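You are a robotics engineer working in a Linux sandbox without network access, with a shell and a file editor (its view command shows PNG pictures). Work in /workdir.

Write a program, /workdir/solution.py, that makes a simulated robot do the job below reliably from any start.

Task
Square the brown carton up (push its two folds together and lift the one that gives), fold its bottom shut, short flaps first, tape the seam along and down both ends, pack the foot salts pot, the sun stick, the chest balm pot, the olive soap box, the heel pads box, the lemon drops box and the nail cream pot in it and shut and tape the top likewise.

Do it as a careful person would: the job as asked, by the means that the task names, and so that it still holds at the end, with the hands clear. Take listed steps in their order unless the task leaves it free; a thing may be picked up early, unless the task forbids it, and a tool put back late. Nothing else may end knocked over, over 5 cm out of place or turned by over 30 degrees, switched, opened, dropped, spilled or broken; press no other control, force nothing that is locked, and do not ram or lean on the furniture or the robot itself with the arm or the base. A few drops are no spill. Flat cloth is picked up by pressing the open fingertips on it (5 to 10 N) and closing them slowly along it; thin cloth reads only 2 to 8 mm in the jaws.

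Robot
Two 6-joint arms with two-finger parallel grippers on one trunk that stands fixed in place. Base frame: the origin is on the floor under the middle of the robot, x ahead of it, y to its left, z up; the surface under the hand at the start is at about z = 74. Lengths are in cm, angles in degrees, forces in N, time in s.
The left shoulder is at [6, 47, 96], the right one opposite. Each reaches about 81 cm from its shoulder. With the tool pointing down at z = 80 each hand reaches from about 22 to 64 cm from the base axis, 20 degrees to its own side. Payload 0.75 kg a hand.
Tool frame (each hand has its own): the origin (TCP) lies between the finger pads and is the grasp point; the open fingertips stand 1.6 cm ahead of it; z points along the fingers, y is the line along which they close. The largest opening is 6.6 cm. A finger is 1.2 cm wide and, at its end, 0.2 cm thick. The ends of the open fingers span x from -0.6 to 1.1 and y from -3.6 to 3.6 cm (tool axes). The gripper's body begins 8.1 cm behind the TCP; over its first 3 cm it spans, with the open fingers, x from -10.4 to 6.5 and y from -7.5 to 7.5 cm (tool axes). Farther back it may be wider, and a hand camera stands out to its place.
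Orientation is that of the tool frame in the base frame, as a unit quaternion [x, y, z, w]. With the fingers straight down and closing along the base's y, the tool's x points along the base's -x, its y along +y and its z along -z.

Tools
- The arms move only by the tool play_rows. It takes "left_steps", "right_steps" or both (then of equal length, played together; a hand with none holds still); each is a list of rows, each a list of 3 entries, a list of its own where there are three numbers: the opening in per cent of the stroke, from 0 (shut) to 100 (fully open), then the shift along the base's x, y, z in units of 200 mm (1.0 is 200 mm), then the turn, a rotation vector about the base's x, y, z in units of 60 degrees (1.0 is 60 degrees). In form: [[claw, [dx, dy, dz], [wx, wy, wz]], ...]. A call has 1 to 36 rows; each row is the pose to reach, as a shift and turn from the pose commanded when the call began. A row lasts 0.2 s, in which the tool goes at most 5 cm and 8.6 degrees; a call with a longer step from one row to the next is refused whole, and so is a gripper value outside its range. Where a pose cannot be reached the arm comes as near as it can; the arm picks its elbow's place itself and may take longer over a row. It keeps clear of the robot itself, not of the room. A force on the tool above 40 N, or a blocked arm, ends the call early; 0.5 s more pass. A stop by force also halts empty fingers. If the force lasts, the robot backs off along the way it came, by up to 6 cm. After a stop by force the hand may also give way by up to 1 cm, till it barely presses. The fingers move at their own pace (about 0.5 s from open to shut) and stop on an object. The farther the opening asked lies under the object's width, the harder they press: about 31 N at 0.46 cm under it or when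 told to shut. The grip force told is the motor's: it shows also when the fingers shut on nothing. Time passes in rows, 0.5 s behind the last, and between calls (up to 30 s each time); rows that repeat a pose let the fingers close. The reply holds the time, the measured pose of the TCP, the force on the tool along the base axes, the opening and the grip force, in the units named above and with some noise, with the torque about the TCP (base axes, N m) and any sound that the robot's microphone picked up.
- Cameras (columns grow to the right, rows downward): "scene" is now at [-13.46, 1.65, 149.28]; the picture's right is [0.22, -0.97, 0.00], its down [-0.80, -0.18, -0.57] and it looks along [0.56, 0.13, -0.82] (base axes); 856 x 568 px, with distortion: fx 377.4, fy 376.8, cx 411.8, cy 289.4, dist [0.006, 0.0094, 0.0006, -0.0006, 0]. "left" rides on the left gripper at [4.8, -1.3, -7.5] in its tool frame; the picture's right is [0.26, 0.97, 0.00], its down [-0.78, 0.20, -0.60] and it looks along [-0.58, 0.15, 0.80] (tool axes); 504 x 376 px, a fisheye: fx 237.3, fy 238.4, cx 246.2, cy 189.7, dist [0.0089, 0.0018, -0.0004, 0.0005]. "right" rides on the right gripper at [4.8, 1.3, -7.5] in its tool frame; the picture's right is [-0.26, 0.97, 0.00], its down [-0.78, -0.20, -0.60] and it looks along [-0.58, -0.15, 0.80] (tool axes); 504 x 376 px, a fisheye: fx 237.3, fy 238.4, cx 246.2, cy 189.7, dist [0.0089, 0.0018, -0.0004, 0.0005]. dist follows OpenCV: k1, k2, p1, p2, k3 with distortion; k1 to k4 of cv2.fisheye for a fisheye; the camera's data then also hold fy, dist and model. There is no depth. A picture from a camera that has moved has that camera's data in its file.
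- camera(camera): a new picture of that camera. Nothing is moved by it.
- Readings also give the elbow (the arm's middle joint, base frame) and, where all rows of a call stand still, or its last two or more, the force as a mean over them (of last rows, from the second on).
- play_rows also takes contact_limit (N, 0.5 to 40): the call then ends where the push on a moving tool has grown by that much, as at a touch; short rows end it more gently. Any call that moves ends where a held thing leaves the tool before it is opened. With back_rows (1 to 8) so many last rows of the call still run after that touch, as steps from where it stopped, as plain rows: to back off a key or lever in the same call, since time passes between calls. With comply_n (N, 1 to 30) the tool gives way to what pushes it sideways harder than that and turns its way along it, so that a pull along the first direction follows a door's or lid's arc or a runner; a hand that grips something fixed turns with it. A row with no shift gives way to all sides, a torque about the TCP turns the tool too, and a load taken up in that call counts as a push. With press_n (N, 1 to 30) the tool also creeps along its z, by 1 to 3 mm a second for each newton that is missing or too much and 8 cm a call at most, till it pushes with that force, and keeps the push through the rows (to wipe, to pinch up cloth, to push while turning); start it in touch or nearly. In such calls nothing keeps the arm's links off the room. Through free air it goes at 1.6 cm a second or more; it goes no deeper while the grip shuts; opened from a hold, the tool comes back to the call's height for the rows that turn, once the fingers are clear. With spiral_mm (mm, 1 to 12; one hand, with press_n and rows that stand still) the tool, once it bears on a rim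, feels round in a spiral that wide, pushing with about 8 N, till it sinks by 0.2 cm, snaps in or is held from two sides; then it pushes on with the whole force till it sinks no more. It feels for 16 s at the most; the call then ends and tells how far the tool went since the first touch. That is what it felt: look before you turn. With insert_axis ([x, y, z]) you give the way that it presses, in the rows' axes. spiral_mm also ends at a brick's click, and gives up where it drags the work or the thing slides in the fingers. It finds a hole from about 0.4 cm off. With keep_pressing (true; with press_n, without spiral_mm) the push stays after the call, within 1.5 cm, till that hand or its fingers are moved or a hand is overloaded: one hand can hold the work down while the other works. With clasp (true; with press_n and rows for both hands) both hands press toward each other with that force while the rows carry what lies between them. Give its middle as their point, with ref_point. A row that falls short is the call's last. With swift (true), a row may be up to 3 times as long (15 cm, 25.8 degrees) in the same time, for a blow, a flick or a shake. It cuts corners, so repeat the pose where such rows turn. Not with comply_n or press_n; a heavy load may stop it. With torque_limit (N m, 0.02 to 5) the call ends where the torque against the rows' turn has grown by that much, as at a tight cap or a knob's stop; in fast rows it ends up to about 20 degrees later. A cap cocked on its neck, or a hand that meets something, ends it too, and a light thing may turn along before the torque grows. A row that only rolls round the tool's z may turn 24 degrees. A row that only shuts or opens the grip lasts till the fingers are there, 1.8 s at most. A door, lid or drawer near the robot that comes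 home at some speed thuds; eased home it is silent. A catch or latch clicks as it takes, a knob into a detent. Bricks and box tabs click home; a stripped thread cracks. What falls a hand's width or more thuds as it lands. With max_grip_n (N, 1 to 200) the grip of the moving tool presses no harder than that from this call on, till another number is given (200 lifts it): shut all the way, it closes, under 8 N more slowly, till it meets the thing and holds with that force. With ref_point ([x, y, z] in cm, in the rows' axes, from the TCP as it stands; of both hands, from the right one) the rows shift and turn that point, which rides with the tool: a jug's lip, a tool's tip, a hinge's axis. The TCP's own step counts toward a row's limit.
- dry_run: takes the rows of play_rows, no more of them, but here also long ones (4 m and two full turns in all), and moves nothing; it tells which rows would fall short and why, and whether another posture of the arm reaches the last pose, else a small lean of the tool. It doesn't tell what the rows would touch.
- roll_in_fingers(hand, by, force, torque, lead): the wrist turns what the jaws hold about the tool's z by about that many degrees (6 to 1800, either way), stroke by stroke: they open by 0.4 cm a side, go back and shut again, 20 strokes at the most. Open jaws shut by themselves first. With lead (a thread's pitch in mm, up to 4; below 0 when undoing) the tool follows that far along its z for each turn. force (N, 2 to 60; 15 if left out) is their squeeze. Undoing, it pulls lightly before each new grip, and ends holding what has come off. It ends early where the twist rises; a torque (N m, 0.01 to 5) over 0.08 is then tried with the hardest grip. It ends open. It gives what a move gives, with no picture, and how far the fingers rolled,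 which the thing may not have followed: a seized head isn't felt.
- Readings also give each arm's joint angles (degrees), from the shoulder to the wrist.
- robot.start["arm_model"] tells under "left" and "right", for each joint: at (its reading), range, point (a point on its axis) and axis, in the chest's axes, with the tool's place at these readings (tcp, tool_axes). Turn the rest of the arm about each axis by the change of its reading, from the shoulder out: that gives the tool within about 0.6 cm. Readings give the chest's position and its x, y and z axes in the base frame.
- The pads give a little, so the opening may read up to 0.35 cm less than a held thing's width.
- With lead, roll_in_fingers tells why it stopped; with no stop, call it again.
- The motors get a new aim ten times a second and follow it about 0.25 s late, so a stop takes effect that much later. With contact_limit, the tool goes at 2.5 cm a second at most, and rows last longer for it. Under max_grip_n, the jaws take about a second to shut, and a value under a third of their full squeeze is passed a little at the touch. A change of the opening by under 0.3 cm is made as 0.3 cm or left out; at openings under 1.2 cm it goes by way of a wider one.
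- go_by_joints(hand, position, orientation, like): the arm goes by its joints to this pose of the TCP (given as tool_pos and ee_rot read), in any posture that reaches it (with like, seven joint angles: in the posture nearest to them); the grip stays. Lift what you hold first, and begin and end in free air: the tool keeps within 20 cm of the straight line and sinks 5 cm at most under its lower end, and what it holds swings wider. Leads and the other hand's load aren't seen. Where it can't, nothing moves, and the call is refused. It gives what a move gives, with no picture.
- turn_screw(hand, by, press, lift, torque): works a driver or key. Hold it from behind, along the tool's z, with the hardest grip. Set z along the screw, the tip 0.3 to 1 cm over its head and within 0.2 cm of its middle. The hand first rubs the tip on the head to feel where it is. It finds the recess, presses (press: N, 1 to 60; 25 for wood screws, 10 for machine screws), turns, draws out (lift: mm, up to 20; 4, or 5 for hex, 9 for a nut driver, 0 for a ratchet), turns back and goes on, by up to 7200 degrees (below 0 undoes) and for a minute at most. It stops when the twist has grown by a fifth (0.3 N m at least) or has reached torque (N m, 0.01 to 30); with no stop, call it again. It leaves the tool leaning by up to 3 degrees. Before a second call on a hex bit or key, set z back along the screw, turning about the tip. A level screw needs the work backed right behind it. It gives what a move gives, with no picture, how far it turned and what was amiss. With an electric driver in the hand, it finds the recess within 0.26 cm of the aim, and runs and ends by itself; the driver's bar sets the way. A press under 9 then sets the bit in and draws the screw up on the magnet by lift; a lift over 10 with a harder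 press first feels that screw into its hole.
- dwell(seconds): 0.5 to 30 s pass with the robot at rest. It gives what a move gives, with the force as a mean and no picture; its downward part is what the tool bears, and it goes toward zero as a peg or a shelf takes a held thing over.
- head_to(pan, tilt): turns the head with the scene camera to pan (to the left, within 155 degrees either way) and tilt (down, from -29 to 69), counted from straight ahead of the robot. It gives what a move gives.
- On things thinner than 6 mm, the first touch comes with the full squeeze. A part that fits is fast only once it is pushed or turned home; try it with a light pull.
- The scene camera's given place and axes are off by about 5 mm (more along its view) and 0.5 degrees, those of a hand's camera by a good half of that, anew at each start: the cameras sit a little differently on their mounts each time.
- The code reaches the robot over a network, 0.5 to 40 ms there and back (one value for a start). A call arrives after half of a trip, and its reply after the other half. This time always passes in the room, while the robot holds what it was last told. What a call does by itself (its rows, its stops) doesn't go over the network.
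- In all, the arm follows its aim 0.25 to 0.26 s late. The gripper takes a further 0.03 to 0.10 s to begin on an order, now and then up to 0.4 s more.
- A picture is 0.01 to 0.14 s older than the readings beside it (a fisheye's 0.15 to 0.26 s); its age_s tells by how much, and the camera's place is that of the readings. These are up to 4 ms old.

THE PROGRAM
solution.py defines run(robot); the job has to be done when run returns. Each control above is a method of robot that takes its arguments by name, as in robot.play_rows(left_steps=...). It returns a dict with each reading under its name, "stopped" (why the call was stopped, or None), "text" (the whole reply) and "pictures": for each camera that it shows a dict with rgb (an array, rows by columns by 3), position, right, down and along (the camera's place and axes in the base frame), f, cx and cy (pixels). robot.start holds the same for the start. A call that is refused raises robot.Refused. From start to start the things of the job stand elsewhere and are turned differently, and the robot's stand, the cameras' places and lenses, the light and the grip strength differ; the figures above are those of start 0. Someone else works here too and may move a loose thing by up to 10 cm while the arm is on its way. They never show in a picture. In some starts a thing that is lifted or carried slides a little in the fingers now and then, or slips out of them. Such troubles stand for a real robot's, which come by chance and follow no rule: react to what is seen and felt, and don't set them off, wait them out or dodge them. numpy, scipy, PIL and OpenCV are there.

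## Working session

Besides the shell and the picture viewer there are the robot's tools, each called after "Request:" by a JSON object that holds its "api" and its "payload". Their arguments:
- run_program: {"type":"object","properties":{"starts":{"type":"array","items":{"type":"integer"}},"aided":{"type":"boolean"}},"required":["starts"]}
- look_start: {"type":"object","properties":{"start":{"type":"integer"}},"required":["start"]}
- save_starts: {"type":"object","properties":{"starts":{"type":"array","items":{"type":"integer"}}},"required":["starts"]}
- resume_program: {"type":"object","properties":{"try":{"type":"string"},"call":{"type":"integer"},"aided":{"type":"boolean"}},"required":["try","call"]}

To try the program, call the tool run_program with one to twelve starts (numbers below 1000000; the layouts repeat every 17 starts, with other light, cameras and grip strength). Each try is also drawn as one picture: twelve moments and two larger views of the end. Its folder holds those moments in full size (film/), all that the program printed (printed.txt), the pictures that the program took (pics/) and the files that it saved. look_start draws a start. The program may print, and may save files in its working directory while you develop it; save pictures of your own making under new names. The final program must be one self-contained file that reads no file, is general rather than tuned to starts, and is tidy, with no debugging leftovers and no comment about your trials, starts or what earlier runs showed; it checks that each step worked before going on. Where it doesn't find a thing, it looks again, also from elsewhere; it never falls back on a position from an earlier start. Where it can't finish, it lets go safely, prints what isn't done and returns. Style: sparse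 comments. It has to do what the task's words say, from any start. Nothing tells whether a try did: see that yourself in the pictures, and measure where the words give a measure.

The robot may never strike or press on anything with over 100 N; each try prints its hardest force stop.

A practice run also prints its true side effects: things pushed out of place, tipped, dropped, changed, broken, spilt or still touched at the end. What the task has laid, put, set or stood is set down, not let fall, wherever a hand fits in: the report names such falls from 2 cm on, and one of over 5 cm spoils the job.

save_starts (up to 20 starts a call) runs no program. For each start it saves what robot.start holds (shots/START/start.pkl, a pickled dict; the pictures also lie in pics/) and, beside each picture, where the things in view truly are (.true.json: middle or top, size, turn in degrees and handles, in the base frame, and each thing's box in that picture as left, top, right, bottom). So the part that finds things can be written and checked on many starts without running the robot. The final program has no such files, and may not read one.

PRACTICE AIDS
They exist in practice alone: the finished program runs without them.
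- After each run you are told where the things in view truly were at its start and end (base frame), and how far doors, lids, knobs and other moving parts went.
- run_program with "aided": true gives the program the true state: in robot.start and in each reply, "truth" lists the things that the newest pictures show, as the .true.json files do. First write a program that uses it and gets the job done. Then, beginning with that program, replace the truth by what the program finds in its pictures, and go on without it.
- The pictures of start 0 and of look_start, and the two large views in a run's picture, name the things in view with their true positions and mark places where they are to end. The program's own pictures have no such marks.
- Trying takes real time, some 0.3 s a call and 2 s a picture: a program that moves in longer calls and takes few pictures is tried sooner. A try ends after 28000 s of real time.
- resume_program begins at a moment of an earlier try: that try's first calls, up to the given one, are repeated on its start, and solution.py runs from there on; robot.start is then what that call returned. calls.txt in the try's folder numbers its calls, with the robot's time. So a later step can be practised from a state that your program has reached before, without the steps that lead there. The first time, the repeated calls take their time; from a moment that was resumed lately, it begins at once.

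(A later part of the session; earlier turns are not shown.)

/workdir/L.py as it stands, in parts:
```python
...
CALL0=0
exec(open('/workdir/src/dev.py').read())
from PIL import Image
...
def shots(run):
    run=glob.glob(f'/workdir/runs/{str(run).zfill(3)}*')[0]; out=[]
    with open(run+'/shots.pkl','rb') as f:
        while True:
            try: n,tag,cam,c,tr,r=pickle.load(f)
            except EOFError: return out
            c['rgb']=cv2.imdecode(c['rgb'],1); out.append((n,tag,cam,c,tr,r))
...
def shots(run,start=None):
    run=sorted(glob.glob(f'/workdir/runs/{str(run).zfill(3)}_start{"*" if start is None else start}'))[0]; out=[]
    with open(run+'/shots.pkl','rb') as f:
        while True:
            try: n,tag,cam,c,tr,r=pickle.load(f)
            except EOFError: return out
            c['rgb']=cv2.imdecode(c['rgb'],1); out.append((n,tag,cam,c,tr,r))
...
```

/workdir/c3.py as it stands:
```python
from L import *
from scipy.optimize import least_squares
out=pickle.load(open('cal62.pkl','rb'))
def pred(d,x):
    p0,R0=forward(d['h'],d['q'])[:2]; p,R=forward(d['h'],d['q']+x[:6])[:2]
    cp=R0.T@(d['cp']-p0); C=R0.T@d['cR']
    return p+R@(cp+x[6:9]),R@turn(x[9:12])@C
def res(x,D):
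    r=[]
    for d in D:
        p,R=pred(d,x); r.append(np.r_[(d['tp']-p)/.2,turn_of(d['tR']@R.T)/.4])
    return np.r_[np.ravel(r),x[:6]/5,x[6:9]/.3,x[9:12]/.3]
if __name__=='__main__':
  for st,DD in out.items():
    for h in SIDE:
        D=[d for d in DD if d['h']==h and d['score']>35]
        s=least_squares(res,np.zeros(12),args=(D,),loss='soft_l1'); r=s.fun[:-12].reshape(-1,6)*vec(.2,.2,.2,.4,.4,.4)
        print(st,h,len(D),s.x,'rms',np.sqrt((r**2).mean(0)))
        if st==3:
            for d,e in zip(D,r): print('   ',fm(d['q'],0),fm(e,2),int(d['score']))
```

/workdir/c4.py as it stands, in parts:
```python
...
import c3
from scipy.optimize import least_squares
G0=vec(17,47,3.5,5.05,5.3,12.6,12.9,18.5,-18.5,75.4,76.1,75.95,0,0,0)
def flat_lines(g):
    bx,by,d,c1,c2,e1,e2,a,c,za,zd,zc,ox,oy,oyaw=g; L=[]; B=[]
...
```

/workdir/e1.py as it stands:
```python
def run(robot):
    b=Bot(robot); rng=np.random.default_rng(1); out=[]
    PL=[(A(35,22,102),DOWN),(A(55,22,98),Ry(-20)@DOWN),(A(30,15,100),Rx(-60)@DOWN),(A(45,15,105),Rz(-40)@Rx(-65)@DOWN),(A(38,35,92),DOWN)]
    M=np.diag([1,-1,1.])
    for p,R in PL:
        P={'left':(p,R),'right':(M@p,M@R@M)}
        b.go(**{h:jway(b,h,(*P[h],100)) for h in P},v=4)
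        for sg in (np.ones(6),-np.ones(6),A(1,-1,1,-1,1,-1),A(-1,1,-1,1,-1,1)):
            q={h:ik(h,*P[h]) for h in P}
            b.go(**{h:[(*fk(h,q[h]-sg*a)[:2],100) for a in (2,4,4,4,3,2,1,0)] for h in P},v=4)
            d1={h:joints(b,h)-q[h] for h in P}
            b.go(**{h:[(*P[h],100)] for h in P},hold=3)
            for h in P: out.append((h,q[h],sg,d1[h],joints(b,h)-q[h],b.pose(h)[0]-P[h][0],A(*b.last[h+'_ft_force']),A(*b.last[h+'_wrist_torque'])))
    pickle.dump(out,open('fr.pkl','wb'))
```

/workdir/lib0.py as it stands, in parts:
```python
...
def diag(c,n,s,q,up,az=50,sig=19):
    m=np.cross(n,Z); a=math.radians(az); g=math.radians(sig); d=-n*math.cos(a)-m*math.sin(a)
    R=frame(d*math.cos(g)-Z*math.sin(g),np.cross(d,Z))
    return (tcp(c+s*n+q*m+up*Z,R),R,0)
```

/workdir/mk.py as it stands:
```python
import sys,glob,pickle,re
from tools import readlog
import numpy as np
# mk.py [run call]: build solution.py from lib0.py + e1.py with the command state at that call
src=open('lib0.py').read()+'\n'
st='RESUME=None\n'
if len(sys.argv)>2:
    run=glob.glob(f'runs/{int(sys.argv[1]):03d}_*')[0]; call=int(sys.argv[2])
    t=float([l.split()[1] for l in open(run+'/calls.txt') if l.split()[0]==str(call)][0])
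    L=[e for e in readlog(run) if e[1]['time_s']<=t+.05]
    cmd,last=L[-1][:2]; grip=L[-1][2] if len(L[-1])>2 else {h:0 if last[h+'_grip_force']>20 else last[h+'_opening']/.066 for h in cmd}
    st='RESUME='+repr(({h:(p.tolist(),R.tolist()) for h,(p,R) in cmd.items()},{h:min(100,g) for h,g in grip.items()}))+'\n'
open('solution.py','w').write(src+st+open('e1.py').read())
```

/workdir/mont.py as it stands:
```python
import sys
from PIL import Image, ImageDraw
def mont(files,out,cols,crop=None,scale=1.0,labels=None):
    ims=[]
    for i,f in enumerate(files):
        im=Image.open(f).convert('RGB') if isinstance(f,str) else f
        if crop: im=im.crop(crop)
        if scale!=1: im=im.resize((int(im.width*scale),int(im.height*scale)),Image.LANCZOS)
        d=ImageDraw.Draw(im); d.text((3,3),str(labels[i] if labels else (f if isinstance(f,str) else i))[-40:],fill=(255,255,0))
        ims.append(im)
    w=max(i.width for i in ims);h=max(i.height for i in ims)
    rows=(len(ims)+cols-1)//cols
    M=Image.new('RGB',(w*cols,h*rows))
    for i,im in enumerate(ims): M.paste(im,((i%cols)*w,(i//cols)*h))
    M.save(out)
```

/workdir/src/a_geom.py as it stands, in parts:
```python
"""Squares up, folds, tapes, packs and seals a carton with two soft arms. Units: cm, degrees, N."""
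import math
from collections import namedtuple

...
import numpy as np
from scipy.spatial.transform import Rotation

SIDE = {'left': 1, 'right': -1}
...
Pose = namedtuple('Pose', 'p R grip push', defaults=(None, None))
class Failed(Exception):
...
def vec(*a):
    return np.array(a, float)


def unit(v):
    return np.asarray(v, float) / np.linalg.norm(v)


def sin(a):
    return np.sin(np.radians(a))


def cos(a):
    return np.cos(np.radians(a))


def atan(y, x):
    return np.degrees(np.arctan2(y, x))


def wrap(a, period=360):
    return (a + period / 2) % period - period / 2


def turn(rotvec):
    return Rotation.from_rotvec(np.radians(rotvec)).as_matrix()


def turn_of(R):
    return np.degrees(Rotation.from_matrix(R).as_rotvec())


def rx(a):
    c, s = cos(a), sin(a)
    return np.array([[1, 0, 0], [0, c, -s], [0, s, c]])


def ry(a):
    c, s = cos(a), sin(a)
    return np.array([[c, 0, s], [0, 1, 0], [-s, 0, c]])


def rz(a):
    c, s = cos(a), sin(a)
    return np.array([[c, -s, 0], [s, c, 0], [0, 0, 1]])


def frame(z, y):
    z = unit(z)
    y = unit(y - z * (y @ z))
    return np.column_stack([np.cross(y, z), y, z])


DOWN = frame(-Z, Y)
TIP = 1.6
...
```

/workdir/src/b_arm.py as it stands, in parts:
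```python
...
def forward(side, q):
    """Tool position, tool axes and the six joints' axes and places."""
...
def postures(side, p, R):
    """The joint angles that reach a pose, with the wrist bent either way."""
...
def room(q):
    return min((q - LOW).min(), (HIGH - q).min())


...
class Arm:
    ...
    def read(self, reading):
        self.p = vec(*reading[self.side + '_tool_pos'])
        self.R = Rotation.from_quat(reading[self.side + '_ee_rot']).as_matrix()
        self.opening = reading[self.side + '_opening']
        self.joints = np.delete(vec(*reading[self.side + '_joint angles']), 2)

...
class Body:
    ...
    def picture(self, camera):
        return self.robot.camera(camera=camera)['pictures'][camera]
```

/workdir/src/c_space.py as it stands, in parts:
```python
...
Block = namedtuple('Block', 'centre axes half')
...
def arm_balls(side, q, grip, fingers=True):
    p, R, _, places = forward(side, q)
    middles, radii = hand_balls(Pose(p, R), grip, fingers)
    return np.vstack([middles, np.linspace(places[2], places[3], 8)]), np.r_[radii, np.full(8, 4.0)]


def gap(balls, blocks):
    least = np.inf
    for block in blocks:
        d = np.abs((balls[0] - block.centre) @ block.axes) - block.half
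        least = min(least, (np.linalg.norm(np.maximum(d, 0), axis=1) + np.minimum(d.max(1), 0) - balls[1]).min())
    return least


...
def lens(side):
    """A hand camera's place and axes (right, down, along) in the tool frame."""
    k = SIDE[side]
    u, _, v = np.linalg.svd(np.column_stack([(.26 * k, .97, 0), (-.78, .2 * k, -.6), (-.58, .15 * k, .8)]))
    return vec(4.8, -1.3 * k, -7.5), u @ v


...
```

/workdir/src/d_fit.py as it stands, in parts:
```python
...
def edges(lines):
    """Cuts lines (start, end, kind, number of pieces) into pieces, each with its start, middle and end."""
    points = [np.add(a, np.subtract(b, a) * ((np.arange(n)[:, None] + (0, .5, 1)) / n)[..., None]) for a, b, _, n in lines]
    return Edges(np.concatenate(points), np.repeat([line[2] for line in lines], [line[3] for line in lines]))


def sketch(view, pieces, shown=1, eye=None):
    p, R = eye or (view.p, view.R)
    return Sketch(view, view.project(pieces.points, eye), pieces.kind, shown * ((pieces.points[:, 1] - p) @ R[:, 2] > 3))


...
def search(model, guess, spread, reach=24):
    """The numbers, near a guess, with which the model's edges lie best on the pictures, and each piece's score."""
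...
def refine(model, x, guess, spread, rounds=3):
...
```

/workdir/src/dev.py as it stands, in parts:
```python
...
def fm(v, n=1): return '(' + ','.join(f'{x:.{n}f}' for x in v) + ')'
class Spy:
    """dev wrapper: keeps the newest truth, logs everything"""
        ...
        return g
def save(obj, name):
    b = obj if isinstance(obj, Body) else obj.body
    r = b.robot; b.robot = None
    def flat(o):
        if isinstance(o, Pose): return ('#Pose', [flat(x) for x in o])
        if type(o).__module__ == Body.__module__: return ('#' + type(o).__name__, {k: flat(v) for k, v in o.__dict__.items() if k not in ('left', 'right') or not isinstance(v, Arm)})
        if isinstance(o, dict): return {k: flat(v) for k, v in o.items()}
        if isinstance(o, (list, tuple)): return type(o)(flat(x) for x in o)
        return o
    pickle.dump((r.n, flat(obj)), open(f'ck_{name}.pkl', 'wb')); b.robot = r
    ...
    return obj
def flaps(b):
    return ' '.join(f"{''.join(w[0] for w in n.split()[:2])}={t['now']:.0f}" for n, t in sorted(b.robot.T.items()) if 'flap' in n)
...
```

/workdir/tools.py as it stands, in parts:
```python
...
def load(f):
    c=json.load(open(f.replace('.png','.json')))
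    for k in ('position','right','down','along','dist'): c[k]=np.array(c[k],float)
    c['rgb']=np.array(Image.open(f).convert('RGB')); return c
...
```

```bash
cd /workdir; ls -la --time-style=full-iso runs/062_start*/calls.txt runs/061*/calls.txt; cat > c5.py <<'E'
from L import *
import c3
D=[d for st in c3.out for d in c3.out[st]]
e=np.array([np.r_[forward(d['h'],d['j'])[0]-d['p'],turn_of(forward(d['h'],d['j'])[1]@d['R'].T)] for d in D]); print('fk',e.mean(0),e.std(0),np.abs(e).max(0))
S=shots(62,3); print({k:v for k,v in S[3][3].items() if k!='rgb'})
rng=np.random.default_rng(0); h='left';k=1; cp,C=lens(h); c=vec(39.5,-2,75)
def jac(q,x_cam):
    p,R,ax,pl=forward(h,q); e=p+R@x_cam; J=np.zeros((6,12))
    J[:3,:6]=np.radians(np.cross(ax,e-pl)).T; J[3:,:6]=ax.T; J[:3,6:9]=R; J[3:,9:12]=R; return J,e
def rel(J,e):
    B=np.zeros((6,3)); B[0,0]=B[1,1]=-1; B[:3,2]=-np.radians(np.cross(Z,e-c)); B[5,2]=-1; return np.hstack([J,B])
high=[Block(vec(50,0,64.9),np.eye(3),vec(80,100,21)),Block(vec(85,0,90),np.eye(3),vec(17,60,16)),Block(vec(50,80,90),np.eye(3),vec(100,25,100))]
cand=[]
while len(cand)<1500:
    az=-k*60+rng.uniform(-80,80); pitch=rng.uniform(10,110); z=vec(cos(pitch)*cos(az),cos(pitch)*sin(az),-sin(pitch))
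    R=frame(z,np.cross(Z,vec(cos(az),sin(az),0)))@rz(rng.uniform(-180,180)); look=R@C@unit(vec(rng.uniform(-.2,.2),-.3,1))
    if look[2]>-.75: continue
    eye=c+vec(rng.uniform(-3,3),rng.uniform(0,8),0)+look*rng.uniform(20,30)/look[2]
    for q in postures(h,eye-R@cp,R):
        if room(q)>12 and abs(q[4])>18 and gap(arm_balls(h,q,6.5),high)>1: cand.append(q)
task=[]
while len(task)<300:
    az=-k*rng.uniform(20,130); pitch=rng.choice([25,30,55,90,90]); z=vec(cos(pitch)*cos(az),cos(pitch)*sin(az),-sin(pitch))
    R=frame(z,np.cross(Z,vec(cos(az),sin(az),0)))@rz(rng.uniform(-180,180)); p=vec(rng.uniform(28,58),rng.uniform(-8,30),rng.uniform(76,95))
    for q in postures(h,p,R):
        if room(q)>5: J,e=jac(q,TIP*Z); J[:,6:]=0; task.append(rel(J,e))
task=np.array(task); Wn=np.diag(1/vec(.15,.15,.12,.25,.25,.2))
I=[(lambda M:M.T@M)(Wn@rel(*jac(q,cp))) for q in cand]; P0=np.diag(1/vec(1,1,1,2,2,5,.3,.3,.3,.3,.3,.3,1,1,1)**2)
Q=np.einsum('nia,nib->ab',task[:,:3],task[:,:3])/len(task)
def cost(M): return np.sqrt(np.trace(np.linalg.inv(M)@Q))
for only in (True,False):
  ok=[i for i,q in enumerate(cand) if q[4]>0 or not only]
  for K in (6,8,12):
    sel=list(rng.choice(ok,K))
    for it in range(3):
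        for j in range(K):
            M=P0+sum(I[i] for n,i in enumerate(sel) if n!=j); sel[j]=min(ok,key=lambda i:cost(M+I[i]))
    M=P0+sum(I[i] for i in sel); print(only,K,cost(M),np.sqrt(np.diag(np.linalg.inv(M))))
    M2=M.copy(); M2[6:9,6:9]+=np.eye(3)/.08**2; print('   with fingers',cost(M2))
    if K==8:
        for i in sel: print('   ',fm(cand[i],0),fm(forward(h,cand[i])[0],0))
E
python c5.py
```

```text
-rw-r--r-- 1 agent agent 7013 1970-01-01 00:00:00.000000000 +0000 runs/061_start3/calls.txt
-rw-r--r-- 1 agent agent 2909 1970-01-01 00:00:00.000000000 +0000 runs/062_start3/calls.txt
-rw-r--r-- 1 agent agent 2909 1970-01-01 00:00:00.000000000 +0000 runs/062_start5/calls.txt
-rw-r--r-- 1 agent agent 2912 1970-01-01 00:00:00.000000000 +0000 runs/062_start8/calls.txt
fk [ 0.   -0.   -0.02 -0.   -0.02  0.  ] [0.03 0.03 0.03 0.06 0.06 0.08] [0.07 0.08 0.08 0.17 0.15 0.17]
{'position': array([ 36.07,  20.26, 100.76]), 'right': array([-0.79, -0.6 ,  0.13]), 'down': array([-0.61,  0.74, -0.29]), 'along': array([ 0.08, -0.3 , -0.95]), 'f': 237.3, 'cx': 246.2, 'cy': 189.7, 'fy': 238.4, 'dist': array([ 0.01,  0.  , -0.  ,  0.  ]), 'model': 'fisheye', 'age_s': 0.185}
True 6 0.13260700308747375 [0.57 0.16 0.2  0.1  0.1  0.33 0.06 0.06 0.08 0.1  0.09 0.3  0.49 0.34 0.57]
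   with fingers 0.12786539310428083
True 8 0.1147325493554873 [0.57 0.14 0.18 0.08 0.09 0.32 0.05 0.06 0.07 0.09 0.08 0.3  0.49 0.34 0.57]
   with fingers 0.11170986207871986
    (88,43,61,-54,88,-136) (24,-4,95)
    (88,43,61,-54,88,-136) (24,-4,95)
    (28,21,82,20,79,-100) (43,20,96)
    (13,28,89,57,81,86) (45,21,95)
    (40,-13,150,129,25,55) (29,19,95)
    (80,20,88,-37,78,14) (25,6,97)
    (15,22,93,60,78,4) (44,19,98)
    (71,45,49,-17,94,57) (29,-1,92)
True 12 0.09253513268131623 [0.57 0.11 0.15 0.07 0.07 0.31 0.04 0.05 0.05 0.07 0.07 0.3  0.49 0.34 0.57]
   with fingers 0.09046236029225913
False 6 0.12900431759229125 [0.57 0.15 0.21 0.1  0.09 0.32 0.06 0.06 0.07 0.1  0.09 0.3  0.49 0.34 0.58]
   with fingers 0.1253389365295725
False 8 0.11132004095471759 [0.57 0.13 0.17 0.08 0.08 0.32 0.05 0.06 0.06 0.09 0.08 0.3  0.49 0.34 0.57]
   with fingers 0.10848457191262208
    (13,28,89,-123,-81,-94) (45,21,95)
    (88,43,61,126,-88,44) (24,-4,95)
    (28,48,54,-133,-82,-39) (49,8,92)
    (83,46,57,128,-89,140) (28,-3,94)
    (55,-10,130,8,28,75) (26,15,95)
    (29,16,95,33,75,-65) (37,18,95)
    (88,43,61,-54,88,-136) (24,-4,95)
    (28,49,33,29,107,-42) (48,14,98)
False 12 0.09020902802240433 [0.57 0.11 0.14 0.07 0.06 0.31 0.04 0.05 0.05 0.07 0.07 0.3  0.49 0.34 0.57]
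   with fingers 0.0883171652749911
```

```bash
cd /workdir && mkdir -p old && mv k*.py e1.py mk.py sv.py res.txt old/ && cp -r src old/src61 && cat > src/b_space.py <<'E'


# ---------------------------------------------------------------- clearance

TABLE, BOARD = 74.0, 74.9
Block = namedtuple('Block', 'centre axes half')
PALM = np.array([(x, y, -9.6, 1.5) for x in (-1, 1) for y in np.linspace(-5.8, 5.8, 6)] +
                [(3, 0, -9.6, 1.6), (5.1, 0, -8.4, 1.9), (-5, 0, -13.5, 1.6), (-8.4, 0, -12, 2.5), (-10, 0, -13.3, 2.5),
                 (0, 0, -13, 3.2), (0, 0, -16.5, 3.4), (0, 0, -20, 3.8)])
FINGERS = np.array([(x * (.5 + .13 * d), y * (.1 + .2 * d), TIP - d, .1 + .2 * d)
                    for d in (.1, 1, 2, 3.2, 4.6, 6.4) for y in (1, -1) for x in (1, -1)])


def between_corners(low, high):
    return Block((vec(*low) + high) / 2, np.eye(3), (vec(*high) - low) / 2)


def furniture(middle):
    """Table, platform, the arms' feet and the booth's walls, for a booth round that y."""
    return [between_corners(*corners) for corners in (
        ((-50, -99, 0), (120, 99, TABLE)), ((-50, -99, 0), (18.8, 99, 83.3)),
        ((0, 40, 0), (13, 54, 99)), ((0, -54, 0), (13, -40, 99)),
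        ((-50, middle + 62.5, 0), (120, 150, 200)), ((-50, -150, 0), (120, middle - 62.5, 200)))]


def hand_balls(pose, grip, fingers=True):
    """The hand as balls, each a row of its middle and radius."""
    balls = np.vstack([PALM, FINGERS + np.outer(np.sign(FINGERS[:, 1]), (0, grip / 2, 0, 0))]) if fingers else PALM
    return carried(balls, pose)


def carried(balls, pose):
    return np.column_stack([pose.p + balls[:, :3] @ pose.R.T, balls[:, 3]])


def gap(balls, blocks):
    if not blocks:
        return np.inf
    centre, axes, half = map(np.array, zip(*blocks))
    d = np.abs((balls[:, :3] - centre[:, None]) @ axes) - half[:, None]
    return (np.sqrt((np.maximum(d, 0) ** 2).sum(2)) + np.minimum(d.max(2), 0) - balls[:, 3]).min()


def gap_between(a, b):
    return (cdist(a[:, :3], b[:, :3]) - a[:, 3:] - b[:, 3]).min()


def route(free, a, b):
    """Joint postures from a to b between which the arm is free, or None."""
    def clear(u, v):
        n = math.ceil(np.abs(v - u).max() / 2.5) + 1
        return all(free(u + (v - u) * i / n) for i in sorted(range(1, n), key=lambda i: -(i & -i)))

    def length(*way):
        return np.linalg.norm(np.diff([a, *way, b], axis=0) * (2, 2, 2, 1, 1, .5), axis=1).sum()

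    if clear(a, b):
        return [b]
    rng = np.random.default_rng(0)
    spread = rng.uniform(6, 35, (500, 1)) * (1, 1, 1, 1.3, 1.3, 1.5)
    vias = a + (b - a) * rng.uniform(-.1, 1.1, (500, 1)).clip(0, 1) + rng.normal(0, spread)
    from_a, to_b = [], []
    for via in sorted(filter(free, vias), key=length):
        first, second = clear(a, via), clear(via, b)
        if first and second:
            return [via, b]
        from_a += [via] * first
        to_b += [via] * second
        if min(len(from_a), len(to_b)) > 15:
            break
    for u, v in sorted(itertools.product(from_a[:20], to_b[:20]), key=lambda pair: length(*pair)):
        if clear(u, v):
            return [u, v, b]
    return None


# ---------------------------------------------------------------- cameras

def lens(side):
    """A hand camera's place and axes (right, down, along) in the tool frame."""
    k = SIDE[side]
    return vec(4.8, -1.3 * k, -7.5), upright(np.column_stack([(.26 * k, .97, 0), (-.78, .2 * k, -.6), (-.58, .15 * k, .8)]))


def upright(axes):
    u, _, v = np.linalg.svd(axes)
    return u @ v


def disc(radius):
    return cv2.getStructuringElement(cv2.MORPH_ELLIPSE, (2 * radius + 1,) * 2)


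class View:
    def __init__(self, picture):
        self.rgb = picture['rgb']
        self.p = vec(*picture['position'])
        self.R = upright(np.column_stack([picture[k] for k in ('right', 'down', 'along')]))
        self.focal = vec(picture['f'], picture['fy'])
        self.middle = vec(picture['cx'], picture['cy'])
        self.dist = vec(*picture['dist'])
        self.fisheye = picture['model'] == 'fisheye'
        level = np.log(cv2.GaussianBlur(self.rgb.astype(np.float32), (0, 0), .7) + 12)
        red, green, blue = np.moveaxis(level, -1, 0)
        self.tone = np.dstack([level.mean(2), 2 * (red - green), 1.5 * (green - blue)])
        dark = self.rgb.max(2) < .36 * np.percentile(self.rgb.max(2), 90)
        self.clear = 1 - cv2.dilate(cv2.morphologyEx(dark.astype(np.uint8), cv2.MORPH_OPEN, disc(5)), disc(3))

    def nudged(self, error):
        return self.p + error[:3], turn(error[3:]) @ self.R

    def project(self, points, eye=None):
        p, R = eye or (self.p, self.R)
        x, y, z = np.moveaxis((np.asarray(points, float) - p) @ R, -1, 0)
        k = self.dist
        if self.fisheye:
            r = np.hypot(x, y) + 1e-9
            t = np.arctan2(r, z)
            s = t * (1 + t ** 2 * (k[0] + t ** 2 * (k[1] + t ** 2 * (k[2] + t ** 2 * k[3])))) / r
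            u, v = x * s, y * s
        else:
            x, y = x / np.maximum(z, 1e-3), y / np.maximum(z, 1e-3)
            r2 = np.minimum(x * x + y * y, 4)
            s = 1 + r2 * (k[0] + r2 * (k[1] + r2 * k[4]))
            u = x * s + 2 * k[2] * x * y + k[3] * (r2 + 2 * x * x)
            v = y * s + k[2] * (r2 + 2 * y * y) + 2 * k[3] * x * y
        return np.stack([u, v], -1) * self.focal + self.middle

    def rays(self, pixels):
        K = np.array([[self.focal[0], 0, self.middle[0]], [0, self.focal[1], self.middle[1]], [0, 0, 1]])
        undo = cv2.fisheye.undistortPoints if self.fisheye else cv2.undistortPoints
        flat = undo(np.asarray(pixels, float).reshape(-1, 1, 2), K, self.dist)[:, 0]
        return np.column_stack([flat, np.ones(len(flat))]) @ self.R.T

    def on_level(self, pixels, z):
        d = self.rays(pixels)
        return self.p + d * ((z - self.p[2]) / d[:, 2:])
E
rm src/c_space.py src/b_arm.py; cat > src/c_arm.py <<'E'


# ---------------------------------------------------------------- arms

LOW = vec(-175, -104, 14, -175, -105, -175)
HIGH = vec(175, 70, 178, 175, 126, 175)
FRICTION = vec(.13, .66, .38, .15, .18, .2)
STIFFNESS = np.radians(vec(80, 80, 80, 40, 40, 10))
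STROKE = 6.59
SPEED, SPIN = 3.5, 7.5
STRAIGHT_WRIST = 9


def forward(side, q):
    """Tool position, tool axes and the six joints' axes and places."""
    k = -SIDE[side]
    R0 = rz(k * q[0])
    R1 = R0 @ ry(q[1])
    R2 = R1 @ ry(q[2])
    R3 = R2 @ rz(k * q[3])
    R5 = R3 @ ry(q[4]) @ rz(k * q[5])
    shoulder = vec(6, -47 * k, 96)
    elbow = shoulder + R1 @ (5.955, 0, 30)
    wrist = elbow + 30 * R2[:, 2]
    axes = np.array([k * Z, R0[:, 1], R0[:, 1], k * R2[:, 2], R3[:, 1], k * R5[:, 2]])
    return wrist + 20 * R5[:, 2], R5, axes, np.array([shoulder, shoulder, elbow, wrist, wrist, wrist])


def inverse(side, p, R):
    """The joint angles that reach a pose, with the wrist bent either way."""
    w = p - 20 * R[:, 2] - vec(6, 47 * SIDE[side], 96)
    upper, fore = 30.585, 30.0
    c = (w @ w - upper ** 2 - fore ** 2) / (2 * upper * fore)
    if c > 1:
        return []
    bend = math.degrees(math.acos(max(-1, c)))
    q0 = atan(w[1], w[0])
    q1 = atan(math.hypot(w[0], w[1]), w[2]) - atan(fore * sin(bend), upper + fore * cos(bend)) - 11.22
    q2 = bend + 11.22
    M = (rz(q0) @ ry(q1 + q2)).T @ R
    q3, q4, q5 = atan(M[1, 2], M[0, 2]), atan(math.hypot(M[0, 2], M[1, 2]), M[2, 2]), atan(M[2, 1], -M[2, 0])
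    k = -SIDE[side]
    return [vec(k * q0, q1, q2, k * q3 + flip, sign * q4, k * q5 + flip) for sign, flip in ((1, 0), (-1, 180))]


def room(q):
    return min((q - LOW).min(), (HIGH - q).min())


def between(a, b, t):
    push = None
    if a.push is not None or b.push is not None:
        f0, f1 = (np.zeros(3) if e.push is None else e.push[0] for e in (a, b))
        push = f0 + (f1 - f0) * t, (b.push or a.push)[1]
    return Pose(a.p + (b.p - a.p) * t, turn(turn_of(b.R @ a.R.T) * t) @ a.R, b.grip, push)


def pushing(pose):
    return 0 if pose.push is None else np.linalg.norm(pose.push[0])


def steps_between(a, b, speed=SPEED, spin=SPIN):
    return max(1, math.ceil(max(np.linalg.norm(b.p - a.p) / speed, np.linalg.norm(turn_of(b.R @ a.R.T)) / spin) - 1e-6))


def filled(way):
    return [between(a, b, t) for a, b in zip(way, way[1:]) for t in np.linspace(0, 1, steps_between(a, b) + 1)[1:]]


class Arm:
    """One arm. Poses are true ones; commands lead them by the sag, friction and push that the soft joints need."""

    def __init__(self, side, reading):
        self.side, self.sign = side, SIDE[side]
        self.offset, self.mount, self.bias = np.zeros((3, 6))
        self.load, self.holds = None, np.zeros((0, 4))
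        self.read(reading)
        self.grip = self.opening
        self.restart()

    def read(self, reading):
        self.joints = np.delete(vec(*reading[self.side + '_joint angles']), 2)
        self.opening = reading[self.side + '_opening']

    def restart(self):
        self.sent = Pose(*forward(self.side, self.joints)[:2])
        self.q, self.aim, self.slip, self.adrift = self.joints, self.pose, np.zeros(6), True

    def pose_at(self, q):
        return Pose(*forward(self.side, q + self.offset)[:2])

    @property
    def pose(self):
        return self.pose_at(self.joints)

    @property
    def tip(self):
        return self.pose.p + TIP * self.pose.R[:, 2]

    def postures(self, pose, least=0):
        return [q for q in (wrap(q - self.offset) for q in inverse(self.side, pose.p, pose.R)) if room(q) > least]

    def posture(self, pose, near, least=0):
        return min(self.postures(pose, least), key=lambda q: np.abs(q - near).max(), default=None)

    def follow(self, q, way):
        """The postures along poses that come after q, and how far they stay from the joints' ends and from a flip."""
        postures, least = [q], room(q)
        for pose in filled([self.pose_at(q), *way]):
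            following = self.posture(pose, q, -180)
            if following is None:
                return postures, -99
            least, q = min(least, room(following), 45 - np.abs(following - q).max()), following
            postures.append(q)
        return postures, least

    def balls(self, q, grip=None):
        p, R, _, places = forward(self.side, q + self.offset)
        forearm = np.column_stack([places[2] + np.outer(np.arange(7) / 7, places[3] - places[2]), [5.3] + [3.8] * 6])
        pose = Pose(p, R)
        return np.vstack([hand_balls(pose, self.grip if grip is None else grip), forearm, carried(self.holds, pose)])

    def eye(self, view, joints, errors=None):
        """Where the hand's camera truly was for a view."""
        offset, mount = (self.offset, self.mount) if errors is None else (errors[:6], errors[6:])
        (p0, R0), (p, R) = forward(self.side, joints)[:2], forward(self.side, joints + offset)[:2]
        return p + R @ (R0.T @ (view.p - p0) + mount[:3]), R @ turn(mount[3:]) @ R0.T @ view.R

    def give(self, q, force, point):
        """How far the joints yield to a force on a point of the tool."""
        p, R, axes, places = forward(self.side, q + self.offset)
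        return np.cross(axes, p + R @ point - places) @ force / 100 / STIFFNESS

    def sag(self, q):
        sag = self.bias + vec(0, .026 * (q[1] - 8), .25, 0, 0, 0)
        return sag if self.load is None else sag + self.give(q, -self.load[0] * Z, self.load[1])

    def command(self, pose):
        q = self.posture(pose, self.q, -3)
        self.slip = np.clip(self.slip + (q - self.q) / .25, -1, 1)
        self.q, self.aim = q, pose
        if pose.grip is not None:
            self.grip = pose.grip
        lead = FRICTION * self.slip - self.sag(q)
        if pose.push is not None:
            lead += self.give(q, *pose.push)
        return Pose(*forward(self.side, q + lead)[:2], self.grip)

    def learn(self):
        """In free air: takes the error that is left into the bias, and returns it in cm."""
        error = self.joints - self.q
        if np.abs(error).max() < 6:
            self.bias = self.bias + error
            self.slip = np.where(np.abs(error) > .15, -np.sign(error), self.slip)
        return np.linalg.norm(self.pose.p - self.aim.p)


class Body:
    def __init__(self, robot):
        self.robot = robot
        self.arms = {side: Arm(side, robot.start) for side in SIDE}
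        self.left, self.right = self.arms['left'], self.arms['right']
        self.head = np.zeros(6)
        self.furniture = furniture(0)
        self.things = {}
        self.sounds = []

    def other(self, arm):
        return self.right if arm is self.left else self.left

    def obstacles(self, *but):
        return self.furniture + [block for name, block in self.things.items() if name not in but]

    def take(self, reply):
        cut_short = bool(reply['stopped']) or any('out of reach' in key for key in reply)
        for arm in self.arms.values():
            arm.read(reply)
            if cut_short:
                arm.restart()
        self.sounds += str(reply.get('heard') or '').replace(',', ' ').split()
        return not cut_short

    def go(self, speed=SPEED, spin=SPIN, hold=0, options=None, **ways):
        """Moves straight through poses, given for left, right or both. Ways of equal length keep step."""
        ways = {s: [self.arms[s].aim] + ([w] if isinstance(w, Pose) else list(w)) for s, w in ways.items()}
        counts = {s: [max(steps_between(a, b, speed, spin), math.ceil((pushing(b) - pushing(a)) / 2))
                      for a, b in zip(w, w[1:])] for s, w in ways.items()}
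        if len({len(w) for w in ways.values()}) == 1:
            counts = dict.fromkeys(ways, np.max(list(counts.values()), 0))
        poses = {s: [between(a, b, (i + 1) / n) if i + 1 < n else b for a, b, n in zip(w, w[1:], counts[s]) for i in range(n)]
                 for s, w in ways.items()}
        for s, way in poses.items():
            for pose in way:
                if not self.arms[s].postures(pose, -3):
                    raise Failed(f'the {s} arm does not reach {pose.p.round()}')
        last = {s: self.arms[s].sent for s in ways}
        rows = []
        for i in range(max(map(len, poses.values())) + hold):
            now = {s: self.arms[s].command(w[min(i, len(w) - 1)]) for s, w in poses.items()}
            n = max(steps_between(last[s], now[s], 4.9, 8.4) for s in now)
            rows += [{s: between(last[s], now[s], (j + 1) / n) for s in now} for j in range(n)]
            last = now
        return all(self.play(rows[i:i + 36], options or {}) for i in range(0, len(rows), 36))

    def move(self, arm, way, **how):
        return self.go(**{arm.side: way}, **how)

    def play(self, rows, options):
        steps = {}
        for side in rows[0]:
            sent = self.arms[side].sent
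            steps[side + '_steps'] = [[float(np.clip(100 * r[side].grip / STROKE, 0, 100)),
                                       ((r[side].p - sent.p) / 20).tolist(),
                                       (turn_of(r[side].R @ sent.R.T) / 60).tolist()] for r in rows]
        reply = self.robot.play_rows(**steps, **options)
        for side, row in rows[-1].items():
            self.arms[side].sent = row
        return self.take(reply)

    def settle(self, *arms, within=.2):
        for _ in range(2):
            off = [arm for arm in arms if arm.learn() > within]
            if not off:
                break
            self.go(**{arm.side: arm.aim for arm in off})

    def hop(self, arm, q):
        """A short move by the joints: it crosses the straight wrist, and makes the commanded pose known again."""
        p, R = forward(arm.side, q)[:2]
        done = self.take(self.robot.go_by_joints(hand=arm.side, position=p.tolist(), like=np.insert(q, 2, 0).tolist(),
                                                 orientation=Rotation.from_matrix(R).as_quat().tolist()))
        if done:
            arm.sent, arm.q, arm.aim, arm.bias, arm.adrift = Pose(p, R), q, arm.pose_at(q), np.zeros(6), False
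        return done

    def best_posture(self, arm, pose, ahead=()):
        """The posture at a pose that suits the poses ahead, with its worth."""
        walls = self.furniture[2:]
        options = [(-99, None)]
        for q in arm.postures(pose):
            postures, least = arm.follow(q, ahead)
            if least > 0 and min(gap(arm.balls(posture), walls) for posture in postures[::2]) > .5:
                options.append((min(least, 15) - np.abs(q - arm.q).max() / 40, q))
        return max(options, key=lambda option: option[0])

    def travel(self, arm, pose, ahead=()):
        """Goes to a pose round everything that is known."""
        goal = self.best_posture(arm, pose, ahead)[1]
        if goal is None:
            raise Failed(f'the {arm.side} arm does not reach {pose.p.round()}')
        blocks, other = self.obstacles(), self.other(arm).balls(self.other(arm).q)
        grip = arm.grip if pose.grip is None else pose.grip

        def clearance(q):
            balls = arm.balls(q, grip)
            return min(gap(balls, blocks), gap_between(balls, other) - 1)

        ends = [(q, clearance(q) - .3) for q in (arm.q, goal)]

        def free(q):
            need = min(3, *(least + np.abs(q - end).max() / 15 for end, least in ends))
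            return room(q) > min(2, room(arm.q), room(goal)) - .1 and clearance(q) > need

        stops = route(free, arm.q, goal)
        if stops is None:
            raise Failed(f'the {arm.side} arm finds no way to {pose.p.round()}')
        way = [a + (b - a) * t for a, b in zip([arm.q] + stops, stops)
               for t in np.linspace(0, 1, math.ceil(np.abs(b - a).max() / 1.5) + 1)[1:]] or [goal]
        if np.abs(goal - arm.q).max() > 30:
            arm.bias = np.zeros(6)
        if not self.along(arm, way, grip):
            raise Failed(f'the {arm.side} arm was stopped on its way')
        if arm.adrift:
            self.hop(arm, goal)
        self.move(arm, pose)

    def along(self, arm, way, grip):
        poses, last = [], arm.q
        for q, following in zip(way, way[1:] + [None]):
            if following is not None and abs(q[4]) < STRAIGHT_WRIST:
                continue
            pose = arm.pose_at(q)._replace(grip=grip)
            if q[4] * last[4] < 0 or np.abs(q - last).max() > 14:
                if (poses and not self.move(arm, poses)) or not self.hop(arm, q):
                    return False
                poses, last = [], q
            elif following is None or abs(following[4]) < STRAIGHT_WRIST or np.abs(following - last).max() > 12 or \
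                    steps_between(arm.pose_at(last), arm.pose_at(following), 4.4, 8) > 1:
                poses, last = poses + [pose], q
        return not poses or self.move(arm, poses, speed=4.5, spin=8.1)

    def look(self, arm=None):
        camera = arm.side if arm else 'scene'
        view = View(self.robot.camera(camera=camera)['pictures'][camera])
        view.p, view.R = arm.eye(view, arm.joints) if arm else view.nudged(self.head)
        return view
E
python - <<'E'
s=open('/workdir/src/a_geom.py').read()
s=s.replace("import math\n","import itertools\nimport math\n").replace("from scipy.spatial.transform","from scipy.optimize import least_squares\nfrom scipy.spatial.distance import cdist\nfrom scipy.spatial.transform")
s=s.replace("c, s = cos(a), sin(a)","c, s = math.cos(math.radians(a)), math.sin(math.radians(a))")
open('/workdir/src/a_geom.py','w').write(s)
E
cat > src/e_calib.py <<'E'


# ---------------------------------------------------------------- finding the bench, and the arms' own errors

SURVEY = [(15, 22, 93, 60, 78, 4), (13, 28, 89, 57, 81, 86), (40, -13, 150, 125, 25, 55), (71, 40, 54, -17, 92, 57),
          (80, 20, 88, -37, 78, 14), (80, 38, 63, -50, 88, -130), (28, 21, 82, 20, 79, -100)]
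ARM_ERRORS = vec(1, 1, 1, 2, 2, 6, .3, .3, .3, .3, .3, .3)
HEAD_ERRORS = np.full(6, .6)


def placed(pieces, x, y, yaw, z=0):
    return pieces._replace(points=pieces.points @ rz(yaw).T + (x, y, z))


def joined(*parts):
    return Edges(*map(np.concatenate, zip(*parts)))


BOARD_EDGES = edges([line for s in (1, -1) for line in (((17 * s, -47, BOARD), (17 * s, 47, BOARD), STEP, 30),
                                                        ((-17, 47 * s, BOARD), (17, 47 * s, BOARD), STEP, 11))])
FLAT_EDGES = edges([line for s in (1, -1) for line in (
    ((5.8 * s, 3.58, 76.05), (12.3 * s, 3.58, 76.05), LINE, 2),
    ((4.68 * s, 4, 76.25), (4.68 * s, 18, 75.6), LINE, 4), ((5.09 * s, 3, 76.25), (5.09 * s, -18, 76.07), LINE, 6),
    ((12.4 * s, 4, 76.25), (12.4 * s, 18, 75.6), EITHER, 4), ((12.75 * s, 3, 76.25), (12.75 * s, -18, 76.07), EITHER, 6))]
    + [((-12.4, 18.52, 75.6), (12.4, 18.52, 75.6), EITHER, 8), ((-12.7, -18.4, 76.07), (12.7, -18.4, 76.07), EITHER, 8)])


def best_search(model, guesses, spread, reach=24):
    return max((search(model, guess, spread, reach) for guess in guesses), key=lambda found: found[1].sum())


def find_bench(view):
    """The places (x, y, yaw) of the board and of the flat carton on it."""
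    board, score = best_search(lambda x: [sketch(view, placed(BOARD_EDGES, *x))],
                               [(x, y, 0) for x in (36, 44) for y in (-8, 0, 8)], (4, 4, 4), 30)
    if score.mean() < .25:
        raise Failed('the packing board is not to be seen')
    return board, find_flat(view, board)


def find_flat(view, near):
    guesses = [near + (x, y, 0) for x in (0, -6, 6) for y in (0, -6, 6)]
    flat, score = best_search(lambda x: [sketch(view, placed(FLAT_EDGES, *x))], guesses, (3, 3, 4))
    if score.mean() < .12:
        raise Failed('the flat carton is not to be seen')
    return flat


def arm_errors(arm, shots, bench):
    """First guess of an arm's joint offsets and camera mount, from where each of its views was truly taken."""
    eyes = []
    for view, joints in shots:
        roll = forward(arm.side, joints)[1][:, 2]
        error, score = best_search(lambda x: [sketch(view, bench, eye=view.nudged(x))],
                                   [np.r_[0, 0, 0, roll * a] for a in (0, -8, 8)], (1, 1, 1, 3, 3, 3), 30)
        if score.sum() > 22:
            eyes.append((view, joints, view.nudged(error)))
    if len(eyes) < 4:
        raise Failed(f'the {arm.side} camera does not make out the bench')

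    def misfit(x):
        pairs = [(arm.eye(view, joints, x), seen) for view, joints, seen in eyes]
        return np.concatenate([x / ARM_ERRORS] + [np.r_[(a[0] - b[0]) / .2, turn_of(a[1] @ b[1].T) / .4] for a, b in pairs])

    return least_squares(misfit, np.zeros(12), loss='soft_l1').x


def fit_errors(body, scene, shots, board, flat):
    """Sets the errors of both arms and of the scene camera so that all views agree; returns the board's place."""
    def bench(x):
        return joined(placed(BOARD_EDGES, *x[:3]), placed(FLAT_EDGES, *x[3:6]))

    def model(x):
        pieces = bench(x)
        return [sketch(scene, pieces, eye=scene.nudged(x[6:12]))] + [
            sketch(view, pieces, eye=arm.eye(view, joints, errors))
            for arm, errors in ((body.left, x[12:24]), (body.right, x[24:])) for view, joints in shots[arm.side]]

    guess = np.r_[board, flat, np.zeros(30)]
    spread = np.r_[np.full(6, 2), HEAD_ERRORS, ARM_ERRORS, ARM_ERRORS]
    x = np.concatenate([guess[:12]] + [arm_errors(arm, shots[arm.side], bench(guess)) for arm in (body.left, body.right)])
    x, score = refine(model, x, guess, spread, 6)
    body.head = x[6:12]
    for arm, errors in ((body.left, x[12:24]), (body.right, x[24:])):
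        arm.offset, arm.mount = errors[:6], errors[6:]
        arm.aim = arm.pose_at(arm.q)
    return x[:3], x[3:6]
E
cat > src/j_job.py <<'E'


# ---------------------------------------------------------------- the job

class Job:
    def __init__(self, robot):
        self.body = Body(robot)
        self.left, self.right = self.body.left, self.body.right

    def rest(self, arm):
        return Pose(vec(31, 41 * arm.sign, 108), DOWN, STROKE)

    def park(self, *arms):
        for arm in arms:
            self.body.travel(arm, self.rest(arm))

    def get_ready(self):
        body = self.body
        body.things['bench'] = between_corners((0, -70, 0), (110, 70, 86))
        body.things['sheet'] = between_corners((66, -70, 0), (110, 70, 106))
        body.take(body.robot.head_to(pan=0, tilt=50))
        self.park(self.left, self.right)
        scene = body.look()
        board, flat = find_bench(scene)
        body.furniture = furniture(board[1])
        shots = {side: [] for side in SIDE}
        for arm in (self.left, self.right):
            for q in SURVEY:
                body.travel(arm, arm.pose_at(vec(*q)))
                shots[arm.side].append((body.look(arm), arm.joints))
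            self.park(arm)
        self.board, self.flat = fit_errors(body, scene, shots, board, flat)
E
cat > e2.py <<'E'
def run(robot):
    robot=Spy(robot); j=Job(robot); b=j.body; j.get_ready(); print(j.board,j.flat,b.head)
    for a in (j.left,j.right): print(a.offset,a.mount)
    save(j,'ready')
    for a in (j.left,j.right):
        cp,C=lens(a.side); k=a.sign; y=j.board[1]
        for t,az in (((38,y+28*k,77),-10*k),((60,y+28*k,77),-25*k),((60,y+6*k,77),-45*k)):
            R=rz(az)@ry(-20)@DOWN; P=Pose(vec(*t)+R@vec(0,0,-14),R,STROKE); robot.tag='survey'; b.travel(a,P); b.look(a)
        j.park(a)
E
cat > fake.py <<'E'
from L import *
class Fake:
    Refused=RuntimeError
    def __init__(s,q=None):
        s.q=q or {'left':vec(37.1,11.8,83.7,0,85.5,36.9),'right':vec(53.9,25.9,67.8,0,87.3,53.7)}; s.g=dict(left=6.59,right=6.59); s.t=0; s.log=[]; s.calls=0; s.tag=''; s.watch=None; s.start=s.reply()
    def reply(s):
        s.calls+=1; r={'stopped':None}
        for h in SIDE: r[h+'_joint angles']=np.insert(s.q[h],2,0); r[h+'_opening']=s.g[h]
        return r
    def note(s):
        s.log.append((s.tag,dict(s.q),dict(s.g)))
        if s.watch: s.watch(s)
    def play_rows(s,left_steps=None,right_steps=None,**o):
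        W={h:w for h,w in (('left',left_steps),('right',right_steps)) if w}; P={h:forward(h,s.q[h]) for h in W}
        for i in range(len(list(W.values())[0])):
            for h,w in W.items():
                g,d,r=w[i]; Q=[wrap(q) for q in inverse(h,P[h][0]+20*vec(*d),turn(60*vec(*r))@P[h][1])]
                q=min(Q,key=lambda q:np.abs(q-s.q[h]).max())
                if room(q)<-.5 and q[2]>14 or np.abs(q-s.q[h]).max()>40 or q[4]*s.q[h][4]<0: print('BAD',s.tag,h,fm(s.q[h],0),fm(q,0))
                s.q[h]=q; s.g[h]=g*STROKE/100
            s.t+=.2; s.note()
        s.t+=.5; return s.reply()
    def go_by_joints(s,hand,position,orientation,like):
        q=np.delete(like,2)
        for x in np.linspace(s.q[hand],q,6): s.q[hand]=x; s.note()
        s.t+=1.5; return s.reply()
    def head_to(s,**a): return s.reply()
    def dwell(s,seconds): s.t+=seconds; return s.reply()
E
cat > t1.py <<'E'
from fake import *
import time
r=Fake(); j=Job(r); b=j.body; t=time.time()
b.things['bench'] = between_corners((0, -70, 0), (110, 70, 86)); b.things['sheet'] = between_corners((66, -70, 0), (110, 70, 106))
j.park(j.left,j.right)
for by in (-7.5,3.5):
  b.furniture=furniture(by)
  for a in (j.left,j.right):
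    for q in SURVEY: b.travel(a,a.pose_at(vec(*q))); print(fm(a.q,0),round(r.t),r.calls,round(time.time()-t,1),gap(a.balls(a.q),b.obstacles()).round(1))
    k=a.sign; y=by
    for tt,az in (((38,y+28*k,77),-10*k),((60,y+28*k,77),-25*k),((60,y+6*k,77),-45*k)):
            R=rz(az)@ry(-20)@DOWN; P=Pose(vec(*tt)+R@vec(0,0,-14),R,STROKE); b.travel(a,P); print(' ',fm(a.q,0),round(r.t),gap(a.balls(a.q),b.obstacles()).round(1))
    j.park(a)
E
python t1.py | head -24
```

```text
(15,22,93,60,78,4) 11 9 0.0 7.0
(13,28,89,57,81,86) 15 11 0.1 6.2
(40,-13,150,125,25,55) 18 13 0.1 2.1
(71,40,54,-17,92,57) 24 15 0.1 5.6
(80,20,88,-37,78,14) 27 17 0.1 7.4
(80,38,63,-50,88,-130) 32 19 0.2 8.1
(28,21,82,20,79,-100) 37 21 0.2 8.5
  (50,2,122,-19,42,53) 41 2.5
  (26,30,79,-1,51,2) 44 2.4Traceback (most recent call last):
  File "/workdir/t1.py", line 12, in <module>
    R=rz(az)@ry(-20)@DOWN; P=Pose(vec(*tt)+R@vec(0,0,-14),R,STROKE); b.travel(a,P); print(' ',fm(a.q,0),round(r.t),gap(a.balls(a.q),b.obstacles()).round(1))
                                                                     ~~~~~~~~^^^^^
  File "<string>", line 474, in travel
L.Failed: the left arm does not reach [57.  2. 90.]
```

```bash
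cd /workdir && sed -i 's/(((38,y+28\*k,77),-10\*k),((60,y+28\*k,77),-25\*k),((60,y+6\*k,77),-45\*k))/(((38,y+28*k,77),-10*k),((58,y+28*k,77),-25*k),((54,y+14*k,77),-45*k))/; s/ry(-20)@DOWN; P=Pose(vec(\*\(tt\?\))+R@vec(0,0,-14)/ry(-22)@DOWN; P=Pose(vec(*\1)+R@vec(0,0,-15)/' t1.py e2.py && python t1.py | grep -v '^(' ; cat > mk2.py <<'E'
import sys,glob,pickle,base64,zlib
# mk2.py [run start checkpoint]: solution.py = src/[a-y]_*.py + dev.py + e2.py
src=''.join(open(f).read() for f in sorted(glob.glob('src/[a-y]_*.py')))
st='STATE=None\nCALL0=0\nFROM=None\n'
if len(sys.argv)>3:
    run=glob.glob(f'runs/{sys.argv[1].zfill(3)}_start{sys.argv[2]}')[0]; raw=open(f'{run}/ck_{sys.argv[3]}.pkl','rb').read(); n=pickle.loads(raw)[0]
    st=f'STATE={base64.b64encode(zlib.compress(raw))!r}\nCALL0={n}\nFROM={sys.argv[3]!r}\n'; print('resume',run[5:],n)
open('solution.py','w').write(src+open('src/dev.py').read()+st+open('e2.py').read())
E
python - <<'E'
s=open('/workdir/src/dev.py').read()
a=s.index('def save('); b=s.index('def flaps')
s=s[:a]+'''def flatten(o,seen):
    if isinstance(o,(Spy,View)): return None
    if isinstance(o,tuple) and hasattr(o,'_fields'): return ('#T',type(o).__name__,[flatten(x,seen) for x in o])
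    if type(o).__name__ in globals() and hasattr(o,'__dict__') and not isinstance(o,np.ndarray):
        if id(o) in seen: return ('#R',id(o))
        seen.add(id(o)); return ('#O',type(o).__name__,id(o),{k:flatten(v,seen) for k,v in o.__dict__.items() if not callable(v)})
    if isinstance(o,dict): return {k:flatten(v,seen) for k,v in o.items()}
    if isinstance(o,(list,tuple)): return type(o)(flatten(x,seen) for x in o)
    return o
def unflatten(o,seen):
    if isinstance(o,tuple) and o and isinstance(o[0],str) and o[0][:1]=='#':
        if o[0]=='#T': return globals()[o[1]](*[unflatten(x,seen) for x in o[2]])
        if o[0]=='#R': return seen[o[1]]
        x=seen[o[2]]=object.__new__(globals()[o[1]]); x.__dict__.update({k:unflatten(v,seen) for k,v in o[3].items()}); return x
    if isinstance(o,dict): return {k:unflatten(v,seen) for k,v in o.items()}
    if isinstance(o,(list,tuple)): return type(o)(unflatten(x,seen) for x in o)
    return o
def save(j,name): pickle.dump((j.body.robot.n,flatten(j,set())),open(f'ck_{name}.pkl','wb'))
def restore(blob,robot):
    j=unflatten(pickle.loads(zlib.decompress(base64.b64decode(blob)))[1],{}); j.body.robot=robot; return j
'''+s[b:]
open('/workdir/src/dev.py','w').write(s)
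E
cat >> L.py <<'E'
def ck(run,start,name='ready'):
    return unflatten(pickle.load(open(f'/workdir/runs/{run:03d}_start{start}/ck_{name}.pkl','rb'))[1],{})
def trueview(j,s):
    v=View(s[3]); cam=s[2]
    v.p,v.R=v.nudged(j.body.head) if cam=='scene' else j.body.arms[cam].eye(v,np.delete(vec(*s[5][cam+'_joint angles']),2)); return v
E
python mk2.py; python -c "
import pickle
for st in range(17):
    import json,glob
    T={}
    for f in glob.glob(f'shots/{st}/pics/*.true.json'):
        for t in json.load(open(f))['things']: T[t['name']]=t
    b=T.get('packing board',{}).get('centre',[0,0]); print(st,b[:2],' '.join(f\"{n.split()[0]}({t['centre'][0]:.0f},{t['centre'][1]:.0f}{'L' if t['tilt']>45 else ''})\" for n,t in sorted(T.items()) if 'carton' not in n and 'board' not in n and 'tilt' in t))
"
```

```text
  (52,-0,124,158,-42,-124) 45 3.2
  (28,24,89,-1,45,3) 51 3.2
  (39,32,75,3,51,-8) 53 3.2
  (26,-18,142,-10,35,23) 89 3.2
  (8,16,102,9,42,-22) 92 3.2
  (23,18,98,12,44,-29) 94 3.2
  (35,-14,139,-15,36,36) 129 3.2
  (14,17,100,6,42,-15) 132 3.2
  (28,21,93,9,45,-23) 134 3.2
  (47,-5,130,159,-39,-129) 173 3.2
  (23,21,94,1,43,-3) 180 3.2
  (35,28,83,5,48,-12) 181 3.2
0 [42.1, -3.7] chest(47,29) foot(58,31) heel(58,-10) lemon(42,-32) nail(34,30) olive(40,19) sun(66,-32L)
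1 [37.5, -1.5] chest(62,28) foot(54,8) heel(66,-28) lemon(30,-24) nail(40,25) olive(37,33) sun(52,-23)
2 [37.5, -6.5] chest(52,26) foot(58,2L) heel(58,-25L) lemon(27,-33) nail(37,29) olive(30,26) sun(54,-34)
3 [40.8, -6.1] chest(46,22) foot(64,16) heel(58,-22) lemon(32,-28) nail(31,22) olive(37,29) sun(46,-31)
4 [42.5, -1.5] chest(61,33) foot(59,-1) heel(57,-26) lemon(42,-29) nail(38,22) olive(34,31) sun(63,-23)
5 [41.5, 3.0] chest(58,22) foot(56,35) heel(51,-19) lemon(42,-22) nail(44,32) olive(32,35) sun(58,-1)
6 [41.6, -0.3] chest(58,14) foot(56,23) heel(46,-26) lemon(39,-24) nail(31,23) olive(44,30) sun(66,-12L)
7 [40.7, -6.9] chest(49,28) foot(47,16) heel(48,-27) lemon(33,-30) nail(42,27) olive(34,24) sun(70,-29)
8 [41.2, -1.3] chest(57,0) foot(65,23) heel(67,-37) lemon(29,-26) nail(37,31) olive(39,21) sun(55,-24)
9 [42.5, -5.3] chest(59,0) foot(65,18L) heel(48,-31) lemon(40,-30) nail(31,30) olive(35,18) sun(67,-30L)
10 [41.3, 1.1] chest(47,36) foot(70,22) heel(62,-5L) lemon(30,-27) nail(40,24) olive(35,36) sun(52,-22)
11 [36.2, -3.0] chest(42,33) foot(65,24) heel(60,-23L) lemon(26,-28) nail(36,21) olive(31,32) sun(46,-26)
12 [36.7, -3.4] chest(53,5) foot(45,30) heel(41,-27) lemon(32,-28) nail(31,20) olive(32,30) sun(47,-26)
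13 [37.1, -2.4] chest(47,32) foot(48,21) heel(68,-26) lemon(31,-27) nail(27,28) olive(39,20) sun(58,-7L)
14 [42.5, -6.5] chest(54,29) foot(66,24L) heel(56,-32) lemon(40,-31) nail(32,23) olive(44,16) sun(63,-27)
15 [41.9, 1.3] chest(56,28) foot(58,13) heel(51,-26) lemon(31,-25) nail(38,29) olive(32,35) sun(54,-19)
16 [42.5, -6.5] chest(59,-5) foot(65,21L) heel(54,-30) lemon(31,-34) nail(35,22) olive(44,26) sun(65,-15L)
```

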